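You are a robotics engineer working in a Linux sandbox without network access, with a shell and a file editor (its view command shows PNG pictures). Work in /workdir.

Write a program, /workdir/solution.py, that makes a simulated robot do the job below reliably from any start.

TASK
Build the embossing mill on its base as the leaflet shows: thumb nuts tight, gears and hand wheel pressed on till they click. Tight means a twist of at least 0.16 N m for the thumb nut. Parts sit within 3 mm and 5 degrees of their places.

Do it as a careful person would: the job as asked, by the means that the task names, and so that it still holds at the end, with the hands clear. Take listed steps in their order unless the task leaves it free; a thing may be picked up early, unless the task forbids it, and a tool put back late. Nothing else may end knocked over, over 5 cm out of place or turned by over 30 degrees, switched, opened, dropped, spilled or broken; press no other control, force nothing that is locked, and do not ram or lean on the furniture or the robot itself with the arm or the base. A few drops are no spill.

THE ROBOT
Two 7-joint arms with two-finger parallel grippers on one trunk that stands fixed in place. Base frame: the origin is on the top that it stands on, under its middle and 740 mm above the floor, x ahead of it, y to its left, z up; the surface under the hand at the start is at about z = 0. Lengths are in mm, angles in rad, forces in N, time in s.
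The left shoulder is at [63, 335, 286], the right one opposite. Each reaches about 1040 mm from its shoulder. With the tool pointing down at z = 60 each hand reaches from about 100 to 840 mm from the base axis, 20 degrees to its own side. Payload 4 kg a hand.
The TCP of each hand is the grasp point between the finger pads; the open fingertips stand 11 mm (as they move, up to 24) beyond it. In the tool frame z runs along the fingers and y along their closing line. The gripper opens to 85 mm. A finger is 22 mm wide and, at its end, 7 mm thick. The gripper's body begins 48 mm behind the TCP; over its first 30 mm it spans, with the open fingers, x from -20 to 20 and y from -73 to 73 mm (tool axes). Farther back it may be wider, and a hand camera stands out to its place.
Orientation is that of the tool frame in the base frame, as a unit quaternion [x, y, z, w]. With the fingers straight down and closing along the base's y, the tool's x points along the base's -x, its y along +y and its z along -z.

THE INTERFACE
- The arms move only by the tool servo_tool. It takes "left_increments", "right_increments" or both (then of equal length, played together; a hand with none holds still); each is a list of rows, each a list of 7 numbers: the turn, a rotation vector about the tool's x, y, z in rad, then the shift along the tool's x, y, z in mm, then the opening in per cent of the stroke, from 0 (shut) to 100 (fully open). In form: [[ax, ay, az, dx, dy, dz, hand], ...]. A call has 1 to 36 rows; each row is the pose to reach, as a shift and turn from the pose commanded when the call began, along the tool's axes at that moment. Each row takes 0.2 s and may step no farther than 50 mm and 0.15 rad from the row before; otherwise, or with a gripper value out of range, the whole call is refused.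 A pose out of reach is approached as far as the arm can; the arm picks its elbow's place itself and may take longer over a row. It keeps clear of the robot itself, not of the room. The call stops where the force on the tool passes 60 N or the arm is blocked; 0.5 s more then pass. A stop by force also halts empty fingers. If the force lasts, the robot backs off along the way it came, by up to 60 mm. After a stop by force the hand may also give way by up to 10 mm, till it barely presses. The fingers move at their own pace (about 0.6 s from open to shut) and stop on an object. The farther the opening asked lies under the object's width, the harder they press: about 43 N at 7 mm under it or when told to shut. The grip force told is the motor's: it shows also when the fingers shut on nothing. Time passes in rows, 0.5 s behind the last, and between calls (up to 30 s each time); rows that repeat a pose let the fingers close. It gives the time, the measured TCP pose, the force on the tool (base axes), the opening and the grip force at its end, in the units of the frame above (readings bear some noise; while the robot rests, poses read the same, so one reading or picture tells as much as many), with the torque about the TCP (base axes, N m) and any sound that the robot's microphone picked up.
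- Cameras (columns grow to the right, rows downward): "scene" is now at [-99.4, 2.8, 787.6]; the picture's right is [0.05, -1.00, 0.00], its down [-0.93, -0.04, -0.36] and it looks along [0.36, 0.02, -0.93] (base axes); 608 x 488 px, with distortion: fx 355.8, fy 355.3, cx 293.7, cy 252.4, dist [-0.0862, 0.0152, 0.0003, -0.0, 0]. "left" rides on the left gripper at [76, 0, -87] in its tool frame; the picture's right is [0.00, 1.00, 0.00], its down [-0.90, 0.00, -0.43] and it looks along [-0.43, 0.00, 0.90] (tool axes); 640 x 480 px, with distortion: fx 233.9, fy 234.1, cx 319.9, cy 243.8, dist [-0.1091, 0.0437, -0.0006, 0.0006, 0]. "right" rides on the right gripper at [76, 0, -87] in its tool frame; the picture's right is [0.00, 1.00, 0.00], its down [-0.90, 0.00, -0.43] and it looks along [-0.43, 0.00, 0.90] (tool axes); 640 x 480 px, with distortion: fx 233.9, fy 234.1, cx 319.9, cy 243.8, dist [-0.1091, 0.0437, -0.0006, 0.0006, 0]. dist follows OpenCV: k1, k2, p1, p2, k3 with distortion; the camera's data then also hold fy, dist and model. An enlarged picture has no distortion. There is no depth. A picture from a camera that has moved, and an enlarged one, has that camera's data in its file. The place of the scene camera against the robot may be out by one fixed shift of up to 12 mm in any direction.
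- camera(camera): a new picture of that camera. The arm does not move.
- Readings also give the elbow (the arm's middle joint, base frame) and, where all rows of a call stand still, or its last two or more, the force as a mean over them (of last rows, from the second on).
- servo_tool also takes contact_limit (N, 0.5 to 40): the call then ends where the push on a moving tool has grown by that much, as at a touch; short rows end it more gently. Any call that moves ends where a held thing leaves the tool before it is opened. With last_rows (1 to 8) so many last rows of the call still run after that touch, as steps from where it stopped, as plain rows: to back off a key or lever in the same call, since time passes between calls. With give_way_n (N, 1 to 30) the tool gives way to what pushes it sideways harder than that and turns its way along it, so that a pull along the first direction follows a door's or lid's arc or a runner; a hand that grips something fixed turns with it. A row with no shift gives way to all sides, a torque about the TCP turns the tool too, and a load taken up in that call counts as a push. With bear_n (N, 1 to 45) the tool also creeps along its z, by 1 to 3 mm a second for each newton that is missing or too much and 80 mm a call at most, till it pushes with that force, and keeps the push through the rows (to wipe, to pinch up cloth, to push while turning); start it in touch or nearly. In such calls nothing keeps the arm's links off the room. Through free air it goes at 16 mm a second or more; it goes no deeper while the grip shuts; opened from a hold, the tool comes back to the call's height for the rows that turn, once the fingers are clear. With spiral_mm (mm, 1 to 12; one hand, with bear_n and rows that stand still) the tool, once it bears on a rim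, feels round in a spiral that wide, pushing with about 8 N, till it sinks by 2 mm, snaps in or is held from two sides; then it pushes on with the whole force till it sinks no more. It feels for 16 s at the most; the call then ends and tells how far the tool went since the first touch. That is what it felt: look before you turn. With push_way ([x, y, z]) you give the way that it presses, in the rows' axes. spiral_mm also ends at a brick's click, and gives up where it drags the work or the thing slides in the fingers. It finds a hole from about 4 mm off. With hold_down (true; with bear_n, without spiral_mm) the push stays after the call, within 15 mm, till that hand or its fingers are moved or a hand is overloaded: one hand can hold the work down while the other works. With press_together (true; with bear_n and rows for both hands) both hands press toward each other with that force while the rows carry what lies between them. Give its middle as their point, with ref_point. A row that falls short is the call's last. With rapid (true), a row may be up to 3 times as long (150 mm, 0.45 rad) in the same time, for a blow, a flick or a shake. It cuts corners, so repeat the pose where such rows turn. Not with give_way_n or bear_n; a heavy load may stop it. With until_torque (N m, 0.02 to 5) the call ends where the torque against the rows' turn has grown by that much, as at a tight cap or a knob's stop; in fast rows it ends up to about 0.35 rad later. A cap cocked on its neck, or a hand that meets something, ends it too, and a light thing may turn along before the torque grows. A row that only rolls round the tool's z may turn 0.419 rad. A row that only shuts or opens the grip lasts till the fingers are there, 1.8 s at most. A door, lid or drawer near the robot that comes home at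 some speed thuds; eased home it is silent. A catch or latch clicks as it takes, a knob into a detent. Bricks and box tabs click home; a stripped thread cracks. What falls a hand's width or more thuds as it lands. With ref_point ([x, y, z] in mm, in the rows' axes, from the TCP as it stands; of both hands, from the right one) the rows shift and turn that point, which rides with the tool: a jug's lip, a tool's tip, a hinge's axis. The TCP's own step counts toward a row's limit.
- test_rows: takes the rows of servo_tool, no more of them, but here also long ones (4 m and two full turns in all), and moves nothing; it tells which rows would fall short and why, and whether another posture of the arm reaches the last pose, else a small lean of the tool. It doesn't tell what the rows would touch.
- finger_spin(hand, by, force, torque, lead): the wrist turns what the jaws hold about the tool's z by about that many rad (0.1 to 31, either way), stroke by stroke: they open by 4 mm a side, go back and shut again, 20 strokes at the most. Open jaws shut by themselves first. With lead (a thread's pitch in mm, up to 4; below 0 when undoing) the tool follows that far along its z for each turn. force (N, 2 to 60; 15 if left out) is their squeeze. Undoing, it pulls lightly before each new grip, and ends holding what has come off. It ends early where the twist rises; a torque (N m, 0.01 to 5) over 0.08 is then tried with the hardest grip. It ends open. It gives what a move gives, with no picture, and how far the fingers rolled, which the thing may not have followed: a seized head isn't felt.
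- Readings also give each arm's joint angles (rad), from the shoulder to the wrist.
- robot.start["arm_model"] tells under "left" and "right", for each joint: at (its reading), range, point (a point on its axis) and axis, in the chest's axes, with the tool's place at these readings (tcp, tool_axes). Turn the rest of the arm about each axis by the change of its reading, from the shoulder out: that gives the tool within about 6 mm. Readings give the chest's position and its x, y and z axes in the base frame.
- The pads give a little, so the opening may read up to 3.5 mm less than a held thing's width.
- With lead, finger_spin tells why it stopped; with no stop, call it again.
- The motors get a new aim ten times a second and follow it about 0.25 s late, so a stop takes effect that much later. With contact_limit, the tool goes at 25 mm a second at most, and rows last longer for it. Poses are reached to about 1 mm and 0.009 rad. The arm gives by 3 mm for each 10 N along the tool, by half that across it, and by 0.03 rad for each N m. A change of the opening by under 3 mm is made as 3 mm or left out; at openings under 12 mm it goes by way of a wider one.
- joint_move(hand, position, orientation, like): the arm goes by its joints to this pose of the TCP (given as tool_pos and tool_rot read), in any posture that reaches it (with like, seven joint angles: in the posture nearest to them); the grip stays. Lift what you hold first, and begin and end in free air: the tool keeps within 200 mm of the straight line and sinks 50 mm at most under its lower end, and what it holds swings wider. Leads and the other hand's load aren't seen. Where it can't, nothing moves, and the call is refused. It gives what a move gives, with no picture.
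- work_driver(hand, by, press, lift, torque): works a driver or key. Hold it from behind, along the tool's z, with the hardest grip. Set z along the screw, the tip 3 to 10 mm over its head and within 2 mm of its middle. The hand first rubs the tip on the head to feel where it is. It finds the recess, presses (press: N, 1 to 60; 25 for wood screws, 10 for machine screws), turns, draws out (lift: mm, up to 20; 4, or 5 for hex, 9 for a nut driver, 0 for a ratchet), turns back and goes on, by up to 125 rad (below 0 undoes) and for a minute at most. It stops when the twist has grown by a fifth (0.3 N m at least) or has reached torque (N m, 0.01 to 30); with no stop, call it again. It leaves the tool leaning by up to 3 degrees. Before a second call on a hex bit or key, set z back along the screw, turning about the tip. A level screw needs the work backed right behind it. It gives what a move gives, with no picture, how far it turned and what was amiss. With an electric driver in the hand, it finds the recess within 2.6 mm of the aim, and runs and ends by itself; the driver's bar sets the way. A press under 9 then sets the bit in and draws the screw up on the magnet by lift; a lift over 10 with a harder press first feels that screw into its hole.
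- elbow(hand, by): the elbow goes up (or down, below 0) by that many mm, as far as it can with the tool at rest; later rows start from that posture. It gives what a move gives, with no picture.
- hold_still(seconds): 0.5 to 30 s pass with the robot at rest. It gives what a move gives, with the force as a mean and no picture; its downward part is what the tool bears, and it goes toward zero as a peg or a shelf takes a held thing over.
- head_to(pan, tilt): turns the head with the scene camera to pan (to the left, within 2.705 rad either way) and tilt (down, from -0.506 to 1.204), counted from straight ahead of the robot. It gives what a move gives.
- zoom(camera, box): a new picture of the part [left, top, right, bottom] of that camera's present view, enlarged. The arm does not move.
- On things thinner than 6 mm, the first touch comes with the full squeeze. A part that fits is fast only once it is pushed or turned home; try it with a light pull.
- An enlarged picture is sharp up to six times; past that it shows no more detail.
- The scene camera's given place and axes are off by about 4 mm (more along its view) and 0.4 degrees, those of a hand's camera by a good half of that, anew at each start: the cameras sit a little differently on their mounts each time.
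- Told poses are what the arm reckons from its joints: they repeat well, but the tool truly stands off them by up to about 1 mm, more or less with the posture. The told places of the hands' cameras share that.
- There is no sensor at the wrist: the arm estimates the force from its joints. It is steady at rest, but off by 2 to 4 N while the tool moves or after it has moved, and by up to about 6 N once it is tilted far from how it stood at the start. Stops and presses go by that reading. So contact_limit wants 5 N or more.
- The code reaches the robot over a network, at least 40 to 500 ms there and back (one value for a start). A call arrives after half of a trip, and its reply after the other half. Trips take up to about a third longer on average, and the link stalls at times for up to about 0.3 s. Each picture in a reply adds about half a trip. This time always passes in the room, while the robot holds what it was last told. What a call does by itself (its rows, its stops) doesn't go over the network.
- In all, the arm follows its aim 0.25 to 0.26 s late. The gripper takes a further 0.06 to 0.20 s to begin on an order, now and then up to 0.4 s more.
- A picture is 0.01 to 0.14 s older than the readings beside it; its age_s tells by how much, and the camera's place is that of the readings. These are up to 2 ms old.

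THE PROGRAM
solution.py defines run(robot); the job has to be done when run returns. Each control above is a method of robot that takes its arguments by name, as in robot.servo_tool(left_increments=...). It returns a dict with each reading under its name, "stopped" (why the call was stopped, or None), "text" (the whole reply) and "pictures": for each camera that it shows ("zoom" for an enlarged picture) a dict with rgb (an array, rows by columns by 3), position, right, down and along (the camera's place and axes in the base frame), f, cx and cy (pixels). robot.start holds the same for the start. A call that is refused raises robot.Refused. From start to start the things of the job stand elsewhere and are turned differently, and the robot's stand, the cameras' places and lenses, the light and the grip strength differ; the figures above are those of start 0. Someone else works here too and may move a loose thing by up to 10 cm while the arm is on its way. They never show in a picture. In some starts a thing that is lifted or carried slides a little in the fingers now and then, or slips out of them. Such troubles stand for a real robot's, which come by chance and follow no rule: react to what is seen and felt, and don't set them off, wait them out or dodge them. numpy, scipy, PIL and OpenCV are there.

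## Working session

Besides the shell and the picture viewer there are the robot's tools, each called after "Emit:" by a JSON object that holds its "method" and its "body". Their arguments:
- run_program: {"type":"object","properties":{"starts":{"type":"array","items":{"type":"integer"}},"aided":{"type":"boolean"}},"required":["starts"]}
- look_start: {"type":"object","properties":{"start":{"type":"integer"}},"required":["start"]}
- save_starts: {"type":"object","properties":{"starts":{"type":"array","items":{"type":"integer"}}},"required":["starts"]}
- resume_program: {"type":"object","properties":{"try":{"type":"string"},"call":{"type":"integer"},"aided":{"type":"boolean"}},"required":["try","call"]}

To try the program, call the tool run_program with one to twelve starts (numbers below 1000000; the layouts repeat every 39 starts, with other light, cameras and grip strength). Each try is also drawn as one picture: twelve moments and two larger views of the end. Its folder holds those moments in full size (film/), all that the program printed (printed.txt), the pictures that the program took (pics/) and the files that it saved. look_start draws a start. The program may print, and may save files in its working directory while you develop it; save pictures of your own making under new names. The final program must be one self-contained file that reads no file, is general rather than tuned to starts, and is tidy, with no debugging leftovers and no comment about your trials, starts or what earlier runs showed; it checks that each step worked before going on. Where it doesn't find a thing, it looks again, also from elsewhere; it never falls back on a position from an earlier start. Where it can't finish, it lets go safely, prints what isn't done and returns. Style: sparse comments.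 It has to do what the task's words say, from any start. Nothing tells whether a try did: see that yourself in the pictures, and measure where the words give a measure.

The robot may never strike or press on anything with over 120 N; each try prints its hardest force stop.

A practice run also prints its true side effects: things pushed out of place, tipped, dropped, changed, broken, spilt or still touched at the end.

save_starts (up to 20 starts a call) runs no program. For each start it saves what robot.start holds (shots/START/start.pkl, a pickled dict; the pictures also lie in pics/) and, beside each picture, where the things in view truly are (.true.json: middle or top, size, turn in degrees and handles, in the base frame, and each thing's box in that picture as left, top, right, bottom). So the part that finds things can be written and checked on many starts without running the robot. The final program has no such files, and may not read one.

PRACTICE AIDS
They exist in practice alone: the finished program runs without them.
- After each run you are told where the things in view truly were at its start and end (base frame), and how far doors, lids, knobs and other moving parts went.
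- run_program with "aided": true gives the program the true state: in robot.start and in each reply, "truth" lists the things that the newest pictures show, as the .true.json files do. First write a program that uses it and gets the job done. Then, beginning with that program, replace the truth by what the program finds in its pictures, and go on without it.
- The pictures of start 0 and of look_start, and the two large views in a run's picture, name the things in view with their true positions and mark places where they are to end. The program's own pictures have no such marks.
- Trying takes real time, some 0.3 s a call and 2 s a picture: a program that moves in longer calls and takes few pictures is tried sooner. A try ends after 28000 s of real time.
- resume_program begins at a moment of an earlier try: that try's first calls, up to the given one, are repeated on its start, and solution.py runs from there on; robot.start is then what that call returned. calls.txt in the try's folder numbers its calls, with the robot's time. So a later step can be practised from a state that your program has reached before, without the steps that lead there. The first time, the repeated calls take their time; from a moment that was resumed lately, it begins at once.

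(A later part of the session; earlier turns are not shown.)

```bash
cd /workdir; dev/s 039 200 | head -150
```

```text
## 039_start156
  1 feed t@45: OFF62[0.52, 0.24, -0.19, 8.83, -0.37, -0.18]
  3 side c@87: thud97 [97 DROP 5/8 [ -0. -71. 216.]] [98 left fingers] RELOC sp OFF144[0.76, -1.85, -0.31, 2.0, 0.19, -1.3]
  4 side c@144: RELOC thud187 [187 left fingers] RELOC sp OFF253[0.82, -1.59, -0.28, 2.58, 0.12, -1.07]
  6 white @270: sp
  7 white @293: [294 left arm has no free way]
  8 patter@319: thud331 [331 DROP 8/11 [ -0.  -6. 164.]] [332 patterned roller left fingers] [345 SEARCH] !!RuntimeError: CAP
## 039_start157
  2 feed t@63: SL70(0.75 7,-0,-1d)
  4 side c@95: sp
  6 white @131: SL140(0.9 -1,5,-0d)
  7 white @147: sp
  8 patter@164: [175 DROP 1/9 [154.  -0. 123.]] [176 patterned roller left fingers]
  10 black@220: sp
  11 press@246: [254 fingers did not close on pressure pad] sp
  12 press@289: sp
  14 thumb@330: sp OFF392[0.88, 0.48, 1.14, 6.31, -0.29, 0.57] [392 SQUARE [ -3.19  -3.94  30.02 -85.29 147.]
  15 thumb@404: OFF428[0.83, 0.06, -0.36, 7.08, 0.42, 0.53] [428 SQUARE [ -3.2   -1.17  29.88 -43.93 163.]
  16 thumb@440: thud449 [449 left fingers] sp
  17 thumb@483: OFF500[0.84, -0.21, -0.45, 7.11, 0.54, -0.33] [500 SQUARE [  3.47   2.7   31.03 170.86  45.]
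## 039_start158
  1 feed t@43: thud54 [54 DROP 2/17 [ 89. 155. 141.]] [55 left fingers]
  3 side c@102: sp
  4 side c@120: thud133 [133 DROP 9/40 [184. 349. 130.]] [134 left fingers] RELOC SL174(0.69 4,6,7d) SL177(0.79 2,-4,-2d)
  7 white @221: sp
  9 black @256: sp
  10 black@274: sp
  11 press@293: sp OFF311[0.76, -0.49, -0.44, 2.85, -0.11, -0.33]
  12 press@316: sp
  15 thumb@371: sp OFF389[0.84, 0.05, -0.37, 7.8, -0.2, 0.09] [389 SQUARE [  -0.11   -7.66   28.47 -101.01 ]
  16 thumb@404: sp
  17 thumb@425: OFF443[0.86, -0.86, 0.49, 6.71, 0.06, -0.32] [443 SQUARE [   3.9    -1.45   29.85 -166.41 ]
  19 blue @481: [494 right hand has no room]
## 039_start160
  2 feed t@72: SL79(0.68 7,1,0d)
  3 side c@88: sp
  4 side c@107: sp
  7 white @164: sp
  9 black @204: sp
  10 black@225: sp
  11 press@242: sp
  12 press@259: sp sp OFF282[0.78, -1.54, 2.09, -0.72, -0.15, -0.3]
  13 top b@282: [292 DROP 2/16 [ 187. -283.  118.]] [293 top bridge left fingers] sp sp OFF325[0.43, -0.65, -0.11, -1.15, 0.08, 0.66]
  14 thumb@330: sp OFF365[0.81, -0.23, 1.34, 8.95, -1.3, -0.04] [365 SQUARE [   0.59   -3.08   32.12 -121.82 ] OFF381[0.84, -0.25, 2.06, -0.92, 0.24, -0.59]
  15 thumb@381: sp OFF405[0.23, -0.24, 0.6, -0.08, -0.15, -0.22] [405 SQUARE [  1.66  -0.45  30.31 179.98  -0.]
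  16 thumb@417: sp OFF452[0.82, -0.41, 2.02, 0.39, -1.04, -0.34]
  17 thumb@452: thud460 [460 left fingers] RELOC thud534 [534 DROP 24/32 [ -63. -104.  159.]] [535 left fingers] [548 SEARCH] RELOC [582 SHOVE [ 281.5  -566.72   16.58]] RELOC sp OFF635[0.76, -1.14, 1.2
  18 yello@668: thud689 [689 DROP 56/68 [-84. -51. 290.]] [690 yellow gear left fingers] [707 SEARCH] [863 left hand has no room] [863 left hand has no room] FALSE
  19 blue @863: sp
  20 hand @897: [913 DROP 5/56 [ -70. -179.  129.]] [914 hand wheel left fingers] RELOC sp sp sp sp sp sp sp sp [1020 hand wheel does not go onto its seat] SL1021(0.5 -0,-1,-3d) SL1026(0.51 -1,-1,0d)
## 039_start161
  1 feed t@42: [50 fingers did not close on feed table]
  2 feed t@79: RELOC SL91(0.54 1,1,-1d)
  3 side c@120: thud130 [130 DROP 14/17 [  0.  70. 217.]] [131 left fingers] SL163(0.84 4,1,0d) sp
  4 side c@171: RELOC
  6 white @249: sp
  10 black@320: sp OFF345[0.87, 2.2, -0.16, -0.21, 0.56, 0.7]
  11 press@345: sp
  13 top b@384: sp sp OFF404[0.78, 2.41, 0.83, -0.83, -0.24, -0.62]
  16 thumb@446: thud460 OFF461[0.2, 0.14, 0.21, 0.63, -0.05, 0.03] [461 left fingers]
  17 thumb@493: OFF509[0.87, -0.21, 0.76, 6.23, -0.58, 0.55] [509 SQUARE [   1.62    2.92   31.17  104.79 ]
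## 039_start162
  1 feed t@44: [55 DROP 5/19 [237. 280. 135.]] [56 left fingers]
  2 feed t@84: SL92(0.72 3,-5,-6d) [92 has slid too far in fingers]
  3 side c@123: sp
  4 side c@146: [153 fingers did not close on side cheek] [174 SHOVE [691.61 130.09  20.21]]
  5 plain @209: [219 DROP 2/10 [ 85. -24. 155.]] [220 plain roller left fingers] OFF249[0.64, 0.37, 1.87, -2.54, 1.08, 0.01]
  6 white @249: sp
  7 white @269: sp
  9 black @308: sp
  10 black@325: sp
  11 press@344: sp
  12 press@361: sp
  18 yello@475: [475 SEARCH] [535 REPLAN 48]
  19 blue @554: RELOC
## 039_start163
  2 feed t@63: [73 DROP 1/17 [116. 405. 129.]] [74 left fingers] RELOC [94 left fingers] RELOC SL121(0.41 2,-4,-1d)
  3 side c@194: sp
  7 white @267: SL283(0.89 1,4,3d)
  9 black @305: sp
  11 press@343: thud352 [352 DROP 3/11 [172. 188. 128.]] [353 left fingers]
  13 top b@400: sp OFF421[0.78, -0.78, 1.94, -0.8, -0.09, 0.67]
  14 thumb@421: sp OFF444[0.9, -0.42, 1.84, -0.16, -0.91, -0.27]
  15 thumb@444: sp
  17 thumb@491: sp OFF513[0.88, -0.54, 1.35, 7.85, -0.8, 0.09] [513 SQUARE [   1.76   -3.98   30.18 -121.95 ]
  18 yello@528: sp
  19 blue @554: sp
  20 hand @583: thud593 [593 hand wheel left fingers] sp
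## 039_start165
  : [19 REPLAN 48] [20 REPLAN 48]
  1 feed t@60: thud72 [72 DROP 1/12 [114. 289. 127.]] [73 left fingers]
  3 side c@120: sp
  4 side c@139: sp
  7 white @194: sp
  9 black @233: thud241 [241 left fingers] sp
  11 press@291: sp
  13 top b@345: [345 SEARCH] sp sp OFF418[0.72, 0.31, 2.22, -0.14, -0.24, -0.68]
  14 thumb@418: thud430 [430 left fingers]
  15 thumb@462: [471 DROP 2/14 [   9. -233.  137.]] [472 left fingers] thud492 [492 left fingers]
  16 thumb@524: RELOC [535 REPLAN 42] SL554(0.92 -6,-1,-2d) sp OFF584[0.84, -0.02, 0.41, 7.87, 0.66, 0.04] [584 SQUARE [  16.84   -4.12   13.79 -120.67 ]
  17 thumb@599: RELOC sp OFF638[0.84, -0.37, 0.67, 8.3, 0.71, 0.1] [638 SQUARE [  8.53  16.28  13.71  91.34  52.]
  18 yello@652: sp
  20 hand @710: sp
## 039_start166
  1 feed t@43: SL54(0.75 0,5,-0d)
  3 side c@76: [82 fingers did not close on side cheek] sp
  4 side c@112: thud121 [121 DROP 6/14 [145. 274. 153.]] [122 left fingers] RELOC
  6 white @212: [222 left fingers] RELOC
  7 white @275: [275 SEARCH] sp
  9 black @345: sp
  10 black@362: thud383 [383 DROP 17/26 [-12. 104. 282.]] [384 left fingers] RELOC sp sp
  11 press@440: sp
  12 press@458: sp sp
  15 thumb@517: sp OFF563[0.87, -1.0, 0.99, 6.51, -0.36, -0.11] [563 SQUARE [   1.95   -3.72   29.98 -151.21 ]
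  16 thumb@576: OFF592[0.82, -0.34, -0.07, 6.96, 0.2, -0.64] [592 SQUARE [  3.13   1.59  30.06 176.26  23.]
  17 thumb@605: OFF624[0.86, -0.62, -0.95, 6.86, 0.38, -0.18] [624 SQUARE [  1.86   4.5   30.85 145.29  83.]
  20 hand @717: sp
## 039_start167
  4 side c@97: sp
  5 plain @114: OFF129[0.49, 0.13, 0.79, 7.71, -1.68, -0.0]
  10 black@230: [230 SEARCH] sp
  11 press@289: sp
  12 press@306: sp
  15 thumb@362: [371 DROP 6/10 [  0.  -4. 183.]] [372 left fingers] [374 SEARCH]
  17 thumb@437: OFF452[0.86, 0.06, 0.08, 7.54, -0.15, -0.18] [452 SQUARE [   4.64  -14.26   31.47 -131.66 ]
  20 hand @543: sp
## 039_start170
  1 feed t@44: SL55(0.77 0,7,-1d)
  2 feed t@61: [61 SEARCH]
  3 side c@144: [154 DROP 1/12 [-115.  -55.  162.]] [155 left fingers]
  4 side c@195: RELOC sp
  5 plain @272: [282 plain roller left fingers]
  6 white @311: thud321 [321 DROP 10/15 [  4.  97. 198.]] [322 left fingers]
  7 white @357: RELOC thud407 [407 left fingers] [420 SEARCH] [454 SHOVE [ 726.45 -385.6    10.19]] RELOC sp
  9 black @542: thud557 [557 DROP 5/13 [ 30. 241. 135.]] [558 left fingers] sp
  10 black@592: RELOC sp sp
  11 press@637: sp
  14 thumb@694: sp
  17 thumb@756: OFF773[0.84, 0.7, 0.11, 6.73, 0.27, 0.36] [773 SQUARE [ -3.98   1.28  29.84  44.02 164.]
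  18 yello@785: [795 DROP 12/18 [  -2. -160.   66.]] [796 yellow gear left fingers]
  19 blue @843: sp
  20 hand @874: [887 hand wheel left fingers] RELOC
## 039_start173
  2 feed t@60: thud70 [70 DROP 4/18 [106. 220. 148.]] [71 left fingers] RELOC SL90(0.47 3,-4,1d) SL94(0.47 1,2,-1d) RELOC SL158(0.67 -7,5,-9d) [171 left fingers] RELOC SL192(0.42 1,-1,-1d) [198 REPLAN 4
  4 side c@253: [268 DROP 4/15 [-57.   2. 150.]] [269 left fingers] RELOC SL321(0.88 -3,4,-4d) SL340(0.84 -5,2,-1d)
  6 white @363: sp
  7 white @380: [380 SEARCH] thud443 [443 DROP 13/19 [ 62.  47. 198.]] [444 left fingers] RELOC [464 left fingers] RELOC sp
  8 patter@511: SL520(0.51 3,-3,-3d)
  9 black @529: sp
  10 black@545: spException ignored on flushing sys.stdout:
BrokenPipeError: [Errno 32] Broken pipe
```

View /workdir/runs/039_start156/film.png

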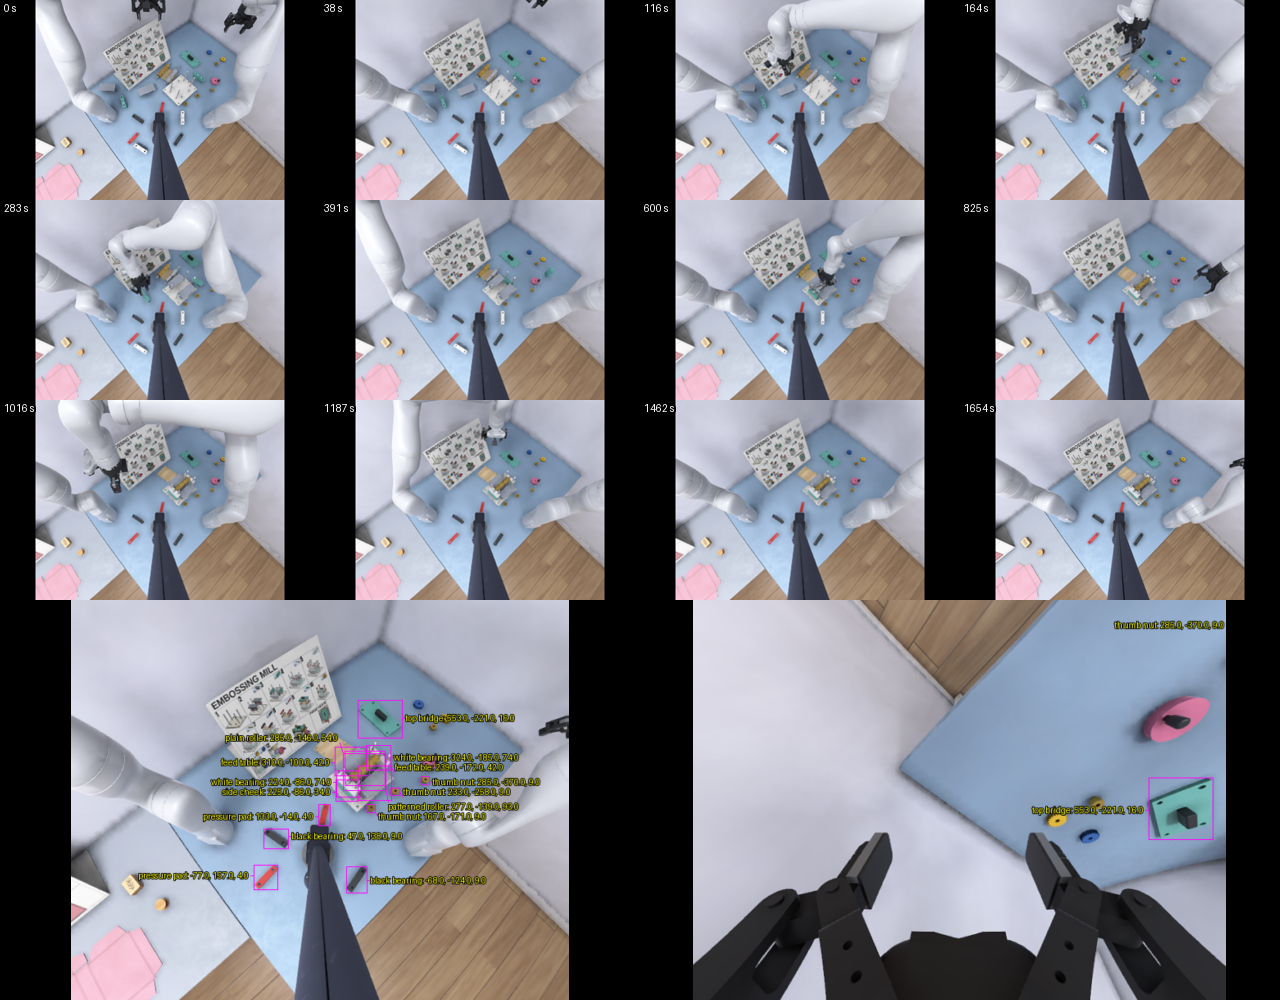

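```bash
cd /workdir; dev/s 039 200 | tail -60; wc -l src/*.py
```

```text
  11 press@291: sp
  13 top b@345: [345 SEARCH] sp sp OFF418[0.72, 0.31, 2.22, -0.14, -0.24, -0.68]
  14 thumb@418: thud430 [430 left fingers]
  15 thumb@462: [471 DROP 2/14 [   9. -233.  137.]] [472 left fingers] thud492 [492 left fingers]
  16 thumb@524: RELOC [535 REPLAN 42] SL554(0.92 -6,-1,-2d) sp OFF584[0.84, -0.02, 0.41, 7.87, 0.66, 0.04] [584 SQUARE [  16.84   -4.12   13.79 -120.67 ]
  17 thumb@599: RELOC sp OFF638[0.84, -0.37, 0.67, 8.3, 0.71, 0.1] [638 SQUARE [  8.53  16.28  13.71  91.34  52.]
  18 yello@652: sp
  20 hand @710: sp
## 039_start166
  1 feed t@43: SL54(0.75 0,5,-0d)
  3 side c@76: [82 fingers did not close on side cheek] sp
  4 side c@112: thud121 [121 DROP 6/14 [145. 274. 153.]] [122 left fingers] RELOC
  6 white @212: [222 left fingers] RELOC
  7 white @275: [275 SEARCH] sp
  9 black @345: sp
  10 black@362: thud383 [383 DROP 17/26 [-12. 104. 282.]] [384 left fingers] RELOC sp sp
  11 press@440: sp
  12 press@458: sp sp
  15 thumb@517: sp OFF563[0.87, -1.0, 0.99, 6.51, -0.36, -0.11] [563 SQUARE [   1.95   -3.72   29.98 -151.21 ]
  16 thumb@576: OFF592[0.82, -0.34, -0.07, 6.96, 0.2, -0.64] [592 SQUARE [  3.13   1.59  30.06 176.26  23.]
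  17 thumb@605: OFF624[0.86, -0.62, -0.95, 6.86, 0.38, -0.18] [624 SQUARE [  1.86   4.5   30.85 145.29  83.]
  20 hand @717: sp
## 039_start167
  4 side c@97: sp
  5 plain @114: OFF129[0.49, 0.13, 0.79, 7.71, -1.68, -0.0]
  10 black@230: [230 SEARCH] sp
  11 press@289: sp
  12 press@306: sp
  15 thumb@362: [371 DROP 6/10 [  0.  -4. 183.]] [372 left fingers] [374 SEARCH]
  17 thumb@437: OFF452[0.86, 0.06, 0.08, 7.54, -0.15, -0.18] [452 SQUARE [   4.64  -14.26   31.47 -131.66 ]
  20 hand @543: sp
## 039_start170
  1 feed t@44: SL55(0.77 0,7,-1d)
  2 feed t@61: [61 SEARCH]
  3 side c@144: [154 DROP 1/12 [-115.  -55.  162.]] [155 left fingers]
  4 side c@195: RELOC sp
  5 plain @272: [282 plain roller left fingers]
  6 white @311: thud321 [321 DROP 10/15 [  4.  97. 198.]] [322 left fingers]
  7 white @357: RELOC thud407 [407 left fingers] [420 SEARCH] [454 SHOVE [ 726.45 -385.6    10.19]] RELOC sp
  9 black @542: thud557 [557 DROP 5/13 [ 30. 241. 135.]] [558 left fingers] sp
  10 black@592: RELOC sp sp
  11 press@637: sp
  14 thumb@694: sp
  17 thumb@756: OFF773[0.84, 0.7, 0.11, 6.73, 0.27, 0.36] [773 SQUARE [ -3.98   1.28  29.84  44.02 164.]
  18 yello@785: [795 DROP 12/18 [  -2. -160.   66.]] [796 yellow gear left fingers]
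  19 blue @843: sp
  20 hand @874: [887 hand wheel left fingers] RELOC
## 039_start173
  2 feed t@60: thud70 [70 DROP 4/18 [106. 220. 148.]] [71 left fingers] RELOC SL90(0.47 3,-4,1d) SL94(0.47 1,2,-1d) RELOC SL158(0.67 -7,5,-9d) [171 left fingers] RELOC SL192(0.42 1,-1,-1d) [198 REPLAN 4
  4 side c@253: [268 DROP 4/15 [-57.   2. 150.]] [269 left fingers] RELOC SL321(0.88 -3,4,-4d) SL340(0.84 -5,2,-1d)
  6 white @363: sp
  7 white @380: [380 SEARCH] thud443 [443 DROP 13/19 [ 62.  47. 198.]] [444 left fingers] RELOC [464 left fingers] RELOC sp
  8 patter@511: SL520(0.51 3,-3,-3d)
  9 black @529: sp
  10 black@545: sp
  11 press@562: thud579 [579 DROP 12/15 [ -0.  70. 178.]] OFF584[0.46, 0.59, -0.14, 7.96, 0.13, 0.59] OFF590[0.48, 0.57, -0.38, 8.32, 0.15, 0.63] OFF596[0.43, -0.11, -0.35, 4.1, 0.12, 0.06] OFF603[0.51,
  12 press@603: sp
  13 top b@622: sp OFF640[0.7, 1.15, -0.3, -4.48, -2.52, -0.57]
  17 thumb@706: [712 left arm fell short: None] [720 right arm fell short: None] OFF734[0.8, 0.69, -0.0, 8.03, -0.0, -0.22] [734 SQUARE [   8.56   -2.05   29.18 -160.04 ]
  19 blue @776: thud787 [787 blue gear left fingers] sp
    80 src/00_head.py
   150 src/10_shapes.py
   117 src/20_vision.py
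   175 src/30_parts.py
   138 src/40_detect.py
    51 src/45_stereo.py
   162 src/50_arm.py
   262 src/60_world.py
   343 src/70_motion.py
   176 src/80_plan.py
   271 src/85_fit.py
   410 src/90_job.py
  2335 total
```

```bash
cd /workdir; cat src/90_job.py
```

```text
# ---------------------------------------------------------------- the job

PATIENCE = 2500.0


class Job:
    def __init__(self, robot):
        self.link = Link(robot)
        self.world = World(robot.start['head pan, tilt'][0])
        self.head = Camera(self.link, 'scene')
        self.arms = left, right = [Arm(self.link, side, self.world) for side in ('left', 'right')]
        left.other, right.other = right, left
        self.fresh, self.doubts, self.leads, self.peered, self.deadline, self.dragged = [], [], [], [], 0.0, False

    def overview(self, points=None, furnished=True):
        blockers = self.world.mast + [body for arm in self.arms for body in arm.bodies()]
        return self.head.view(points, blockers + (self.world.furniture + self.world.built) * furnished)

    def use(self, arm):
        arm.other.park()
        return arm

    def circle(self, arm, offset):
        """Pictures of the bare base from all round."""
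        mill = self.world.mill
        bearing = np.arctan2(*(mill[:3, 3] - arm.chain.shoulder)[1::-1]) + pi
        way = 1 if (arm.q[6] * arm.chain.sign[6] > 0) else -1
        for yaw, tilt, distance in ((-2.3, 0, 330), (-0.8, 0.3, 270), (0.8, -0.2, 290), (2.3, 0.15, 260)):
            try:
                arm.travel(arm.viewpoint(carry(mill, 40 * Z), upright(bearing + way * yaw + offset, tilt), distance))
            except Trouble:
                continue
            yield arm.look(carry(mill, BASE.shape.corners * 1.1), mill=False)

    def calibrate(self, arm):
        """Fits the hand camera's true seat, and the base, to that hand's pictures."""
        views = []
        for offset in (0.0, 0.4, -0.4):
            views += self.circle(arm, offset)
            found = hand_eye(views, self.world.mill)
            if found:
                arm.camera.correction, self.world.mill = found
                for view in views:
                    view.pose = view.told @ arm.camera.correction
                return views
        raise Trouble(f'the base does not fit the pictures of the {arm.side} hand')

    def find_base(self):
        """The base as the head or else a hand sees it."""
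        for look, points in itertools.product([self.overview] + [arm.look for arm in self.arms], (None, round_about(300 * X, 330))):
            pose = self.world.base_shown(look(points, False))
            if pose is not None:
                return pose
        raise Trouble('the base is not to be seen')

    def prepare(self):
        world = self.world
        world.mill = self.find_base()
        close = self.overview(carry(world.mill, BASE.shape.corners * 1.3), False)
        world.mill = seen = fit_pose([close], BASE.shape, world.mill, [4, 4, 4, 0.005, 0.005, 0.02], [4, 3, 2, 1.5])
        world.face_triangle([close])
        world.find_room(self.overview(furnished=False))
        for arm in reversed(self.arms):
            world.face_triangle(self.calibrate(self.use(arm)))
        self.arms[0].park()
        seen = min((seen @ T for T in HALF_TURN), key=lambda T: norm(rotvec(inv(T) @ world.mill)))
        self.head.correction = inv(close.told) @ world.mill @ inv(seen) @ close.told
        world.find_room(self.overview(furnished=False))
        self.survey()
        rollers = [t.pose for t in world.things if t.kind in (PLAIN_ROLLER, PATTERNED_ROLLER)]
        if len(rollers) == 2 and norm(rollers[0][:3, 3] - rollers[1][:3, 3]) < 90:
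            middle = (rollers[0][:2, 3] + rollers[1][:2, 3]) / 2
            world.furniture.append((CRADLE, frame(rollers[0][:3, :3], (*middle, 0))))

    def survey(self):
        world = self.world
        (front, right), (back, left) = world.bench
        patches = [carry(world.mill, (x, y, 0)) for x in spaced(front, back, 400) for y in spaced(right, left, 400)]
        views = [self.overview(round_about(p, 270)) for p in patches]
        world.update(views, world.mill[:3, 3], 1000)
        return views

    def inspect(self, arm, place, radius):
        view = arm.look(round_about(place, radius))
        self.fresh = self.world.update([view], place, radius)
        return view

    def scan(self, place, kind):
        """Brings a hand over the place and looks for parts that lie any way; returns its widest view, if it got there."""
        self.world.upset.add(kind)
        if arm := self.peer(place):
            view, views = self.inspect(arm, place, 230), arm.look_round(round_about(place, 170))
            if len(views) > 2:
                self.fresh += self.world.trace(views, kind, place, 200)
            return view

    def revisit(self, thing):
        self.world.forget(thing)
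        self.scan(thing.middle, thing.kind)

    def confirm(self, arm, thing):
        """Looks for a thing from where the hand is: at its place, then round about and lying otherwise, then from farther off."""
        def others(least):
            return sum(t.score > least for t in self.world.known(thing.kind) if t is not thing)

        known, well_seen = others(0), others(WELL_SEEN)
        self.inspect(arm, thing.middle, 120)
        if others(WELL_SEEN) <= well_seen:
            self.world.upset.add(thing.kind)
            self.inspect(arm, thing.middle, 230)
        self.world.forget(thing)
        if others(0) <= known and not any(t.kind is thing.kind and norm(t.middle - thing.middle) < 30 for t in self.fresh):
            self.revisit(thing)

    def cheapest(self, things, *target):
        best = None
        for thorough in (False, True):
            for arm, thing in itertools.product(sorted(self.arms, key=lambda a: a.parked), sorted(things, key=lambda t: t not in self.fresh)):
                # Parts close to the mill go first, since they get harder to reach as it grows.
                aside = np.clip(distances(thing.points, self.world.built[:1], 50).min(), 10, 50) / 25
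                extra = 0.6 * arm.parked + 1.2 * (arm.parked or thing not in self.fresh) + 2 * max(1.3 - thing.score, 0) + aside
                plan = Planner(arm, thing, thorough).plan(*target, bound=best.cost - extra if best else np.inf)
                best = plan._replace(cost=plan.cost + extra) if plan else best
            if best:
                return best

    def seating(self, things, seats):
        kind = things[0].kind
        return self.cheapest(things, [self.world.mill @ seat for seat in seats], kind.twins, kind.entry, kind.drop)

    def laying(self, thing, rest, places):
        return self.cheapest([thing], places, thing.kind.laid(rest), 20, 0)

    def discomfort(self, spots, thing):
        """How ill places on the bench suit the hands for taking the thing from there."""
        obstacles = self.world.obstacles(thing) + [arm.chain.column() for arm in self.arms]
        low, high = (distances(spots * (1, 1, 0) + z * Z, obstacles, 250) - thing.kind.shape.radius for z in (10, 100))
        near, far = np.sort([norm(spots[:, :2] - arm.chain.shoulder[:2], axis=1) for arm in self.arms], 0)
        cost = np.maximum(70 - low, 0) / 10 + np.maximum(150 - high, 0) / 40 + np.maximum(np.abs(near - 420) - 100, 0) / 25
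        return cost + np.clip(far - 560, 0, 150) / 300 + 100 * ~self.world.over_bench(spots, 90)

    def clearings(self, thing):
        """Two open places on the bench, handy for the arms, as frames turned all round."""
        spots = np.array([(x, y, 0) for x in range(150, 600, 25) for y in range(-500, 501, 25)], float)
        way = norm((spots - thing.middle)[:, :2], axis=1)
        cost = self.discomfort(spots, thing) + way / 400 + (way < 40)
        first = spots[cost.argmin()]
        second = spots[np.argmin(cost + 100 * (norm(spots - first, axis=1) < 150))]
        return [shift(spot) @ T for spot in (first, second) for T in rolls(Z, 8)]

    def leads_on(self, plan, seats):
        """Whether the thing, laid as planned, could be brought to a seat or turned nearer to upright."""
        thing, pose = plan.thing, plan.thing.pose
        thing.pose = plan.seat @ plan.twin
        rest = thing.kind.rest_of(thing.pose)
        onward = self.seating([thing], seats) or (rest and self.laying(thing, min(rest - 1, 1), self.clearings(thing)))
        thing.pose = pose
        return bool(onward)

    def regrasp(self, thing, seats):
        now = thing.kind.rest_of(thing.pose)
        for rest in sorted({0, min(now, 1), now}):
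            places = self.clearings(thing)
            while len(places) > 10 and (plan := self.laying(thing, rest, places)):
                if self.leads_on(plan, seats):
                    return plan
                places = [place for place in places if place is not plan.seat]

    def hemmed_in(self, kind):
        """The parts of a kind that lie so near the mill that no hand could take them once the steps before theirs are done."""
        world, now = self.world, self.world.things
        earlier = dict(itertools.takewhile(lambda step: step[0] is not kind, STEPS))
        near = [t for t in world.known(kind) if distances(t.points, world.built[:1], 80).min() < 80]
        world.things = [t for t in now if t.kind not in earlier] + [Thing(k, world.mill @ seat) for k in earlier for seat in earlier[k]]
        planners = {thing: [Planner(arm, thing) for arm in self.arms] for thing in near}
        world.things = now
        return [thing for thing in near if not any(planner.can_pick() for planner in planners[thing])]

    def choose(self, kind, seats):
        """A plan that brings a part of this kind to one of the seats or, failing that, to a better place on the bench."""
        if not seats:
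            return next(filter(None, (self.laying(thing, 0, self.clearings(thing)) for thing in self.hemmed_in(kind))), None), None
        things = sorted(self.world.known(kind), key=lambda t: t not in self.fresh)
        plan = self.seating(things, seats)
        if plan:
            return plan, min(seats, key=lambda s: norm(self.world.mill @ s - plan.seat))
        return next(filter(None, (self.regrasp(thing, seats) for thing in things)), None), None

    def shove(self, thing):
        """Slides a thing that no hand can take to a more open place; if it has to be done again, by the other hold."""
        moves = np.array([length * T[:3, 0] for length in (40, 80, 120) for T in rolls(Z, 16)])
        moves = moves[np.argsort(self.discomfort(thing.middle + moves, thing) + norm(moves, axis=1) / 200)]
        planners, holds = [Planner(arm, thing) for arm in self.arms], (not self.dragged, self.dragged)
        for choosy, on_top, move in itertools.product((True, False), holds if thing.points[:, 2].min() < 4 else [False], moves):
            sweeps = [sweep for planner in planners for sweep in itertools.islice(planner.sweeps(unit(move), norm(move), on_top), 3)]
            if sweeps and choosy and not any(planner.can_pick(move) for planner in planners):
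                continue
            for _, arm, start, end in sorted(sweeps, key=lambda s: s[0])[:2]:
                near, above = way_out(start)
                try:
                    self.use(arm).travel(above, [near, start, end, *way_out(end)], 0)
                except Trouble:
                    continue
                self.dragged = on_top
                thing.pose = shift(arm.sweep(start, end, on_top)) @ thing.pose
                return self.revisit(thing)
        self.revisit(thing)
        raise Trouble(f'no hand can take the {thing.kind.name}')

    def promising(self, kind):
        """The parts that are known, but for unclear ones to which a search has led before."""
        return [t for t in self.world.known(kind) if t.score > WELL_SEEN or all(norm(t.middle - lead) > 30 for lead in self.leads)]

    def search(self, kind, last_seen, count=1):
        """Looks for a missing part from the head, then with the hands: on the mill, where the head cannot see, everywhere."""
        world = self.world
        world.upset.add(kind)
        for arm in self.arms:
            arm.park()
        spots = world.spots(35, 30)
        spots = spots[distances(spots, world.furniture + world.mast + [a.chain.column() for a in self.arms] + world.built[:1], 20) > 15]
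        before, shown = world.known(kind), np.any([view.shows(spots) for view in self.survey()], 0)
        for thing in world.known(kind):
            if all(norm(t.middle - thing.middle) > 15 for t in before):
                self.revisit(thing)
        if len(self.promising(kind)) < count:
            self.scan(carry(world.mill, 70 * Z), kind)
        near, likely = norm(spots[:, None] - spots, axis=2), np.exp(-norm(spots - last_seen, axis=1) / 200)
        for unseen in ((near[~shown] < 45).any(0) | (likely > 0.4), np.ones(len(spots), bool)):
            while unseen.any() and len(self.promising(kind)) < count:
                best = np.argmax(unseen * ((near < 130) @ (unseen * likely)))
                if view := self.scan(spots[best], kind):
                    unseen &= ~(view.shows(spots) & (near[best] < 150))
                unseen &= near[best] > 60
        if not world.known(kind):
            raise Hopeless(f'no {kind.name} is to be found')
        if promising := self.promising(kind):
            world.things = [t for t in world.things if t in promising or t not in world.known(kind)]
        self.leads += [t.middle for t in world.known(kind)]

    def peer(self, place):
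        """Brings a hand's camera to where it sees the place, and has not looked from yet; returns that arm, if there is one."""
        blockers = self.world.mast + self.world.furniture + self.world.built + [arm.chain.column() for arm in self.arms]
        around, found = round_about(place, 35), []
        for arm, tilt, yaw in itertools.product(self.arms, (0, -0.3, -0.6), spaced(-pi, pi, 0.7)):
            pose = arm.viewpoint(place, upright(yaw, tilt), 320)
            costs = arm.options(pose, [], arm.obstacles(whole=False))[1]
            eye = carry(pose, arm.camera.mount[:3, 3])
            hidden = np.any([shape.hides(carry(inv(T), around), carry(inv(T), eye), 0) for shape, T in blockers], 0).mean()
            if len(costs) and hidden < 0.7 and arm.room([shift(0, 0, h) @ pose for h in range(0, 120, 30)], 85) > 20:
                again = sum(apart(T, pose) < 50 and angle(T, pose) < 0.8 for T in self.peered)
                found.append((costs.min() + 4 * hidden - tilt + 0.6 * (arm.parked + again) + 0.15 * angle(arm.tool, pose), arm, pose))
        for _, arm, pose in sorted(found, key=lambda f: f[0])[:5]:
            try:
                self.use(arm).travel(pose, opening=85)
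                self.peered.append(pose)
                return arm
            except Trouble:
                continue

    def approach(self, kind, seats):
        """Brings a hand over a part and looks at it from close by; returns the plan for it, and its seat."""
        self.fresh, last_seen = [], self.world.mill[:3, 3]
        for looks in range(10):
            if self.link.readings['time_s'] > self.deadline:
                raise Hopeless(f'the {kind.name} takes too long')
            if seats and not self.world.known(kind):
                self.search(kind, last_seen)
            plan, seat = self.choose(kind, seats)
            if plan is None and not seats:
                return None, None
            if plan is None:
                thing = min(self.world.known(kind), key=lambda t: t not in self.fresh)
                (self.shove if thing in self.fresh and norm(thing.middle - last_seen) < 15 else self.revisit)(thing)
                last_seen = thing.middle
                continue
            arm, above, last_seen = plan.arm, shift(0, 0, LOOK_HEIGHT) @ plan.pick, plan.thing.middle
            if plan.thing in self.fresh and apart(arm.tool, above) < 50 and angle(arm.tool, above) < 0.4:
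                return plan, seat
            try:
                self.use(arm).travel(above, [plan.pick], plan.opening)
            except Trouble as trouble:
                print(f'{trouble}; trying another way')
                arm.setbacks.append(plan.pick)
                continue
            if plan.thing in self.fresh and looks > 2:
                return plan, seat
            self.confirm(arm, plan.thing)
        raise (Trouble if seats else Hopeless)(f'the {kind.name} cannot be approached')

    def take(self, plan):
        arm, thing, pick = plan.arm, plan.thing, plan.pick
        above = shift(0, 0, LOOK_HEIGHT) @ pick
        over = thing.kind.height(thing.pose) + 8 - carry(pick, hand_shape(round(plan.opening)).corners)[:, 2].min()
        aside = apart(arm.tool, above) > 4 or angle(arm.tool, above) > 0.05
        arm.straight(*[above] * bool(aside), shift(0, 0, over) @ pick, opening=plan.opening)
        if not arm.straight(pick, contact_limit=9):
            raise Trouble(f'something is in the way of the fingers at the {thing.kind.name}')
        arm.grip(max(plan.grasp.width - 11, 0))
        if abs(arm.gap - plan.grasp.width + 1) > 3.5:
            raise Trouble(f'the fingers did not close on the {thing.kind.name}')
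        arm.load, arm.held = thing, inv(plan.grasp.pose)
        if arm.sight_load() < 0.4 and not arm.setbacks:
            arm.load = None
            raise Trouble(f'the {thing.kind.name} is not where the fingers expected it')

    def set_down(self, plan):
        arm, place = plan.arm, plan.seat @ plan.twin
        arm.travel(shift(0, 0, 30) @ place @ inv(arm.held), [place @ inv(arm.held)])
        arm.sight_load()
        arm.straight(shift(0, 0, 10) @ place @ inv(arm.held))
        arm.straight(shift(0, 0, -1.5) @ place @ inv(arm.held), step=2, contact_limit=6)
        arm.let_go(70 * Z)

    def unload(self, arm):
        """Puts what the hand holds back on the bench."""
        thing = arm.load
        if thing.points[:, 2].min() < 10 and thing.overlap(self.world.built) < 0:
            return arm.let_go(70 * Z)
        arm.sight_load()
        kind, grasp, planner = thing.kind, Grasp(0, inv(arm.held), arm.gap), Planner(arm, thing)
        for rest in sorted(range(len(kind.rests)), key=lambda i: (i > 0, i != kind.rest_of(thing.pose))):
            cost, *where = planner.placing(grasp, planner.places(grasp, self.clearings(thing), kind.laid(rest), 6), 20, 6)
            if cost < np.inf:
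                return self.set_down(Plan(cost, arm, thing, grasp, None, None, *where))
        raise Trouble(f'there is no place to put the {kind.name} down')

    def recover(self, plan):
        """Frees the hand after a mishap and looks where the part now is."""
        arm, thing = plan.arm, plan.thing
        if arm.load:
            self.unload(arm)
        elif arm.room([arm.tool], arm.gap) < TRAVEL_ROOM or arm.tool[2, 3] < 90:
            arm.grip(max(arm.opening, plan.opening))
            arm.straight(shift(0, 0, 70) @ arm.tool, contact_limit=20)
        count = len([t for t in self.world.known(thing.kind) if t is not thing]) + 1
        thing.pose = shift(0, 0, 15 - thing.middle[2]) @ thing.pose
        self.revisit(thing)
        if len(self.world.known(thing.kind)) < count:
            self.search(thing.kind, thing.middle, count)

    def fit(self, kind, seats):
        """Brings one part of the kind onto one of the seats, and tells whether it sits right; without seats, only makes room."""
        plan, self.leads, self.peered, self.deadline, self.dragged = None, [], [], self.link.readings['time_s'] + PATIENCE, False
        for arm in self.arms:
            arm.setbacks = []
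        for _ in range(16):
            try:
                if plan:
                    self.recover(plan)
                    plan = None
                plan, seat = self.approach(kind, seats)
                if plan is None:
                    return True
                self.take(plan)
                if seat is not None:
                    return FITTINGS.get(kind, Fitting)(plan, seat).run()
                self.set_down(plan)
                plan = None
            except Trouble as trouble:
                print(f'{trouble}; trying again')
                if plan and plan.thing.seat is not None:
                    return False
                if plan and not isinstance(trouble, Slipped):
                    plan.arm.setbacks.append(plan.seat @ plan.twin @ plan.grasp.pose if plan.arm.load else plan.pick)
        raise Hopeless(f'the {kind.name} could not be fitted')

    def open_seats(self, seats):
        return [s for s in seats if not any(t.seat is s for t in self.world.things)]

    def make_way(self):
        for kind, _ in STEPS[1:]:
            with contextlib.suppress(Hopeless):
                self.fit(kind, [])

    def build(self):
        self.prepare()
        self.make_way()
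        for kind, seats in STEPS:
            for _ in seats:
                if not self.fit(kind, self.open_seats(seats)):
                    self.doubts.append(kind.name)

    def clear_hands(self):
        for arm in self.arms:
            with excused():
                if arm.load:
                    self.unload(arm)
            with excused():
                if arm.load:
                    arm.straight(shift(0, 0, -arm.tool[2, 3]) @ arm.tool, contact_limit=6)
                    arm.let_go(70 * Z)
            arm.park()


def run(robot):
    job = Job(robot)
    try:
        job.build()
    except (Trouble, Hopeless) as trouble:
        print(f'Stopped: {trouble}.')
    job.clear_hands()
    missing = [f'{len(job.open_seats(seats))} x {kind.name}' for kind, seats in STEPS if job.open_seats(seats)]
    for heading, names in (('Not fitted', missing), ('Not found to be fully home', job.doubts)):
        if names:
            print(f'{heading}: {", ".join(names)}.')
    if not missing and not job.doubts:
        print('The mill is built.')
```

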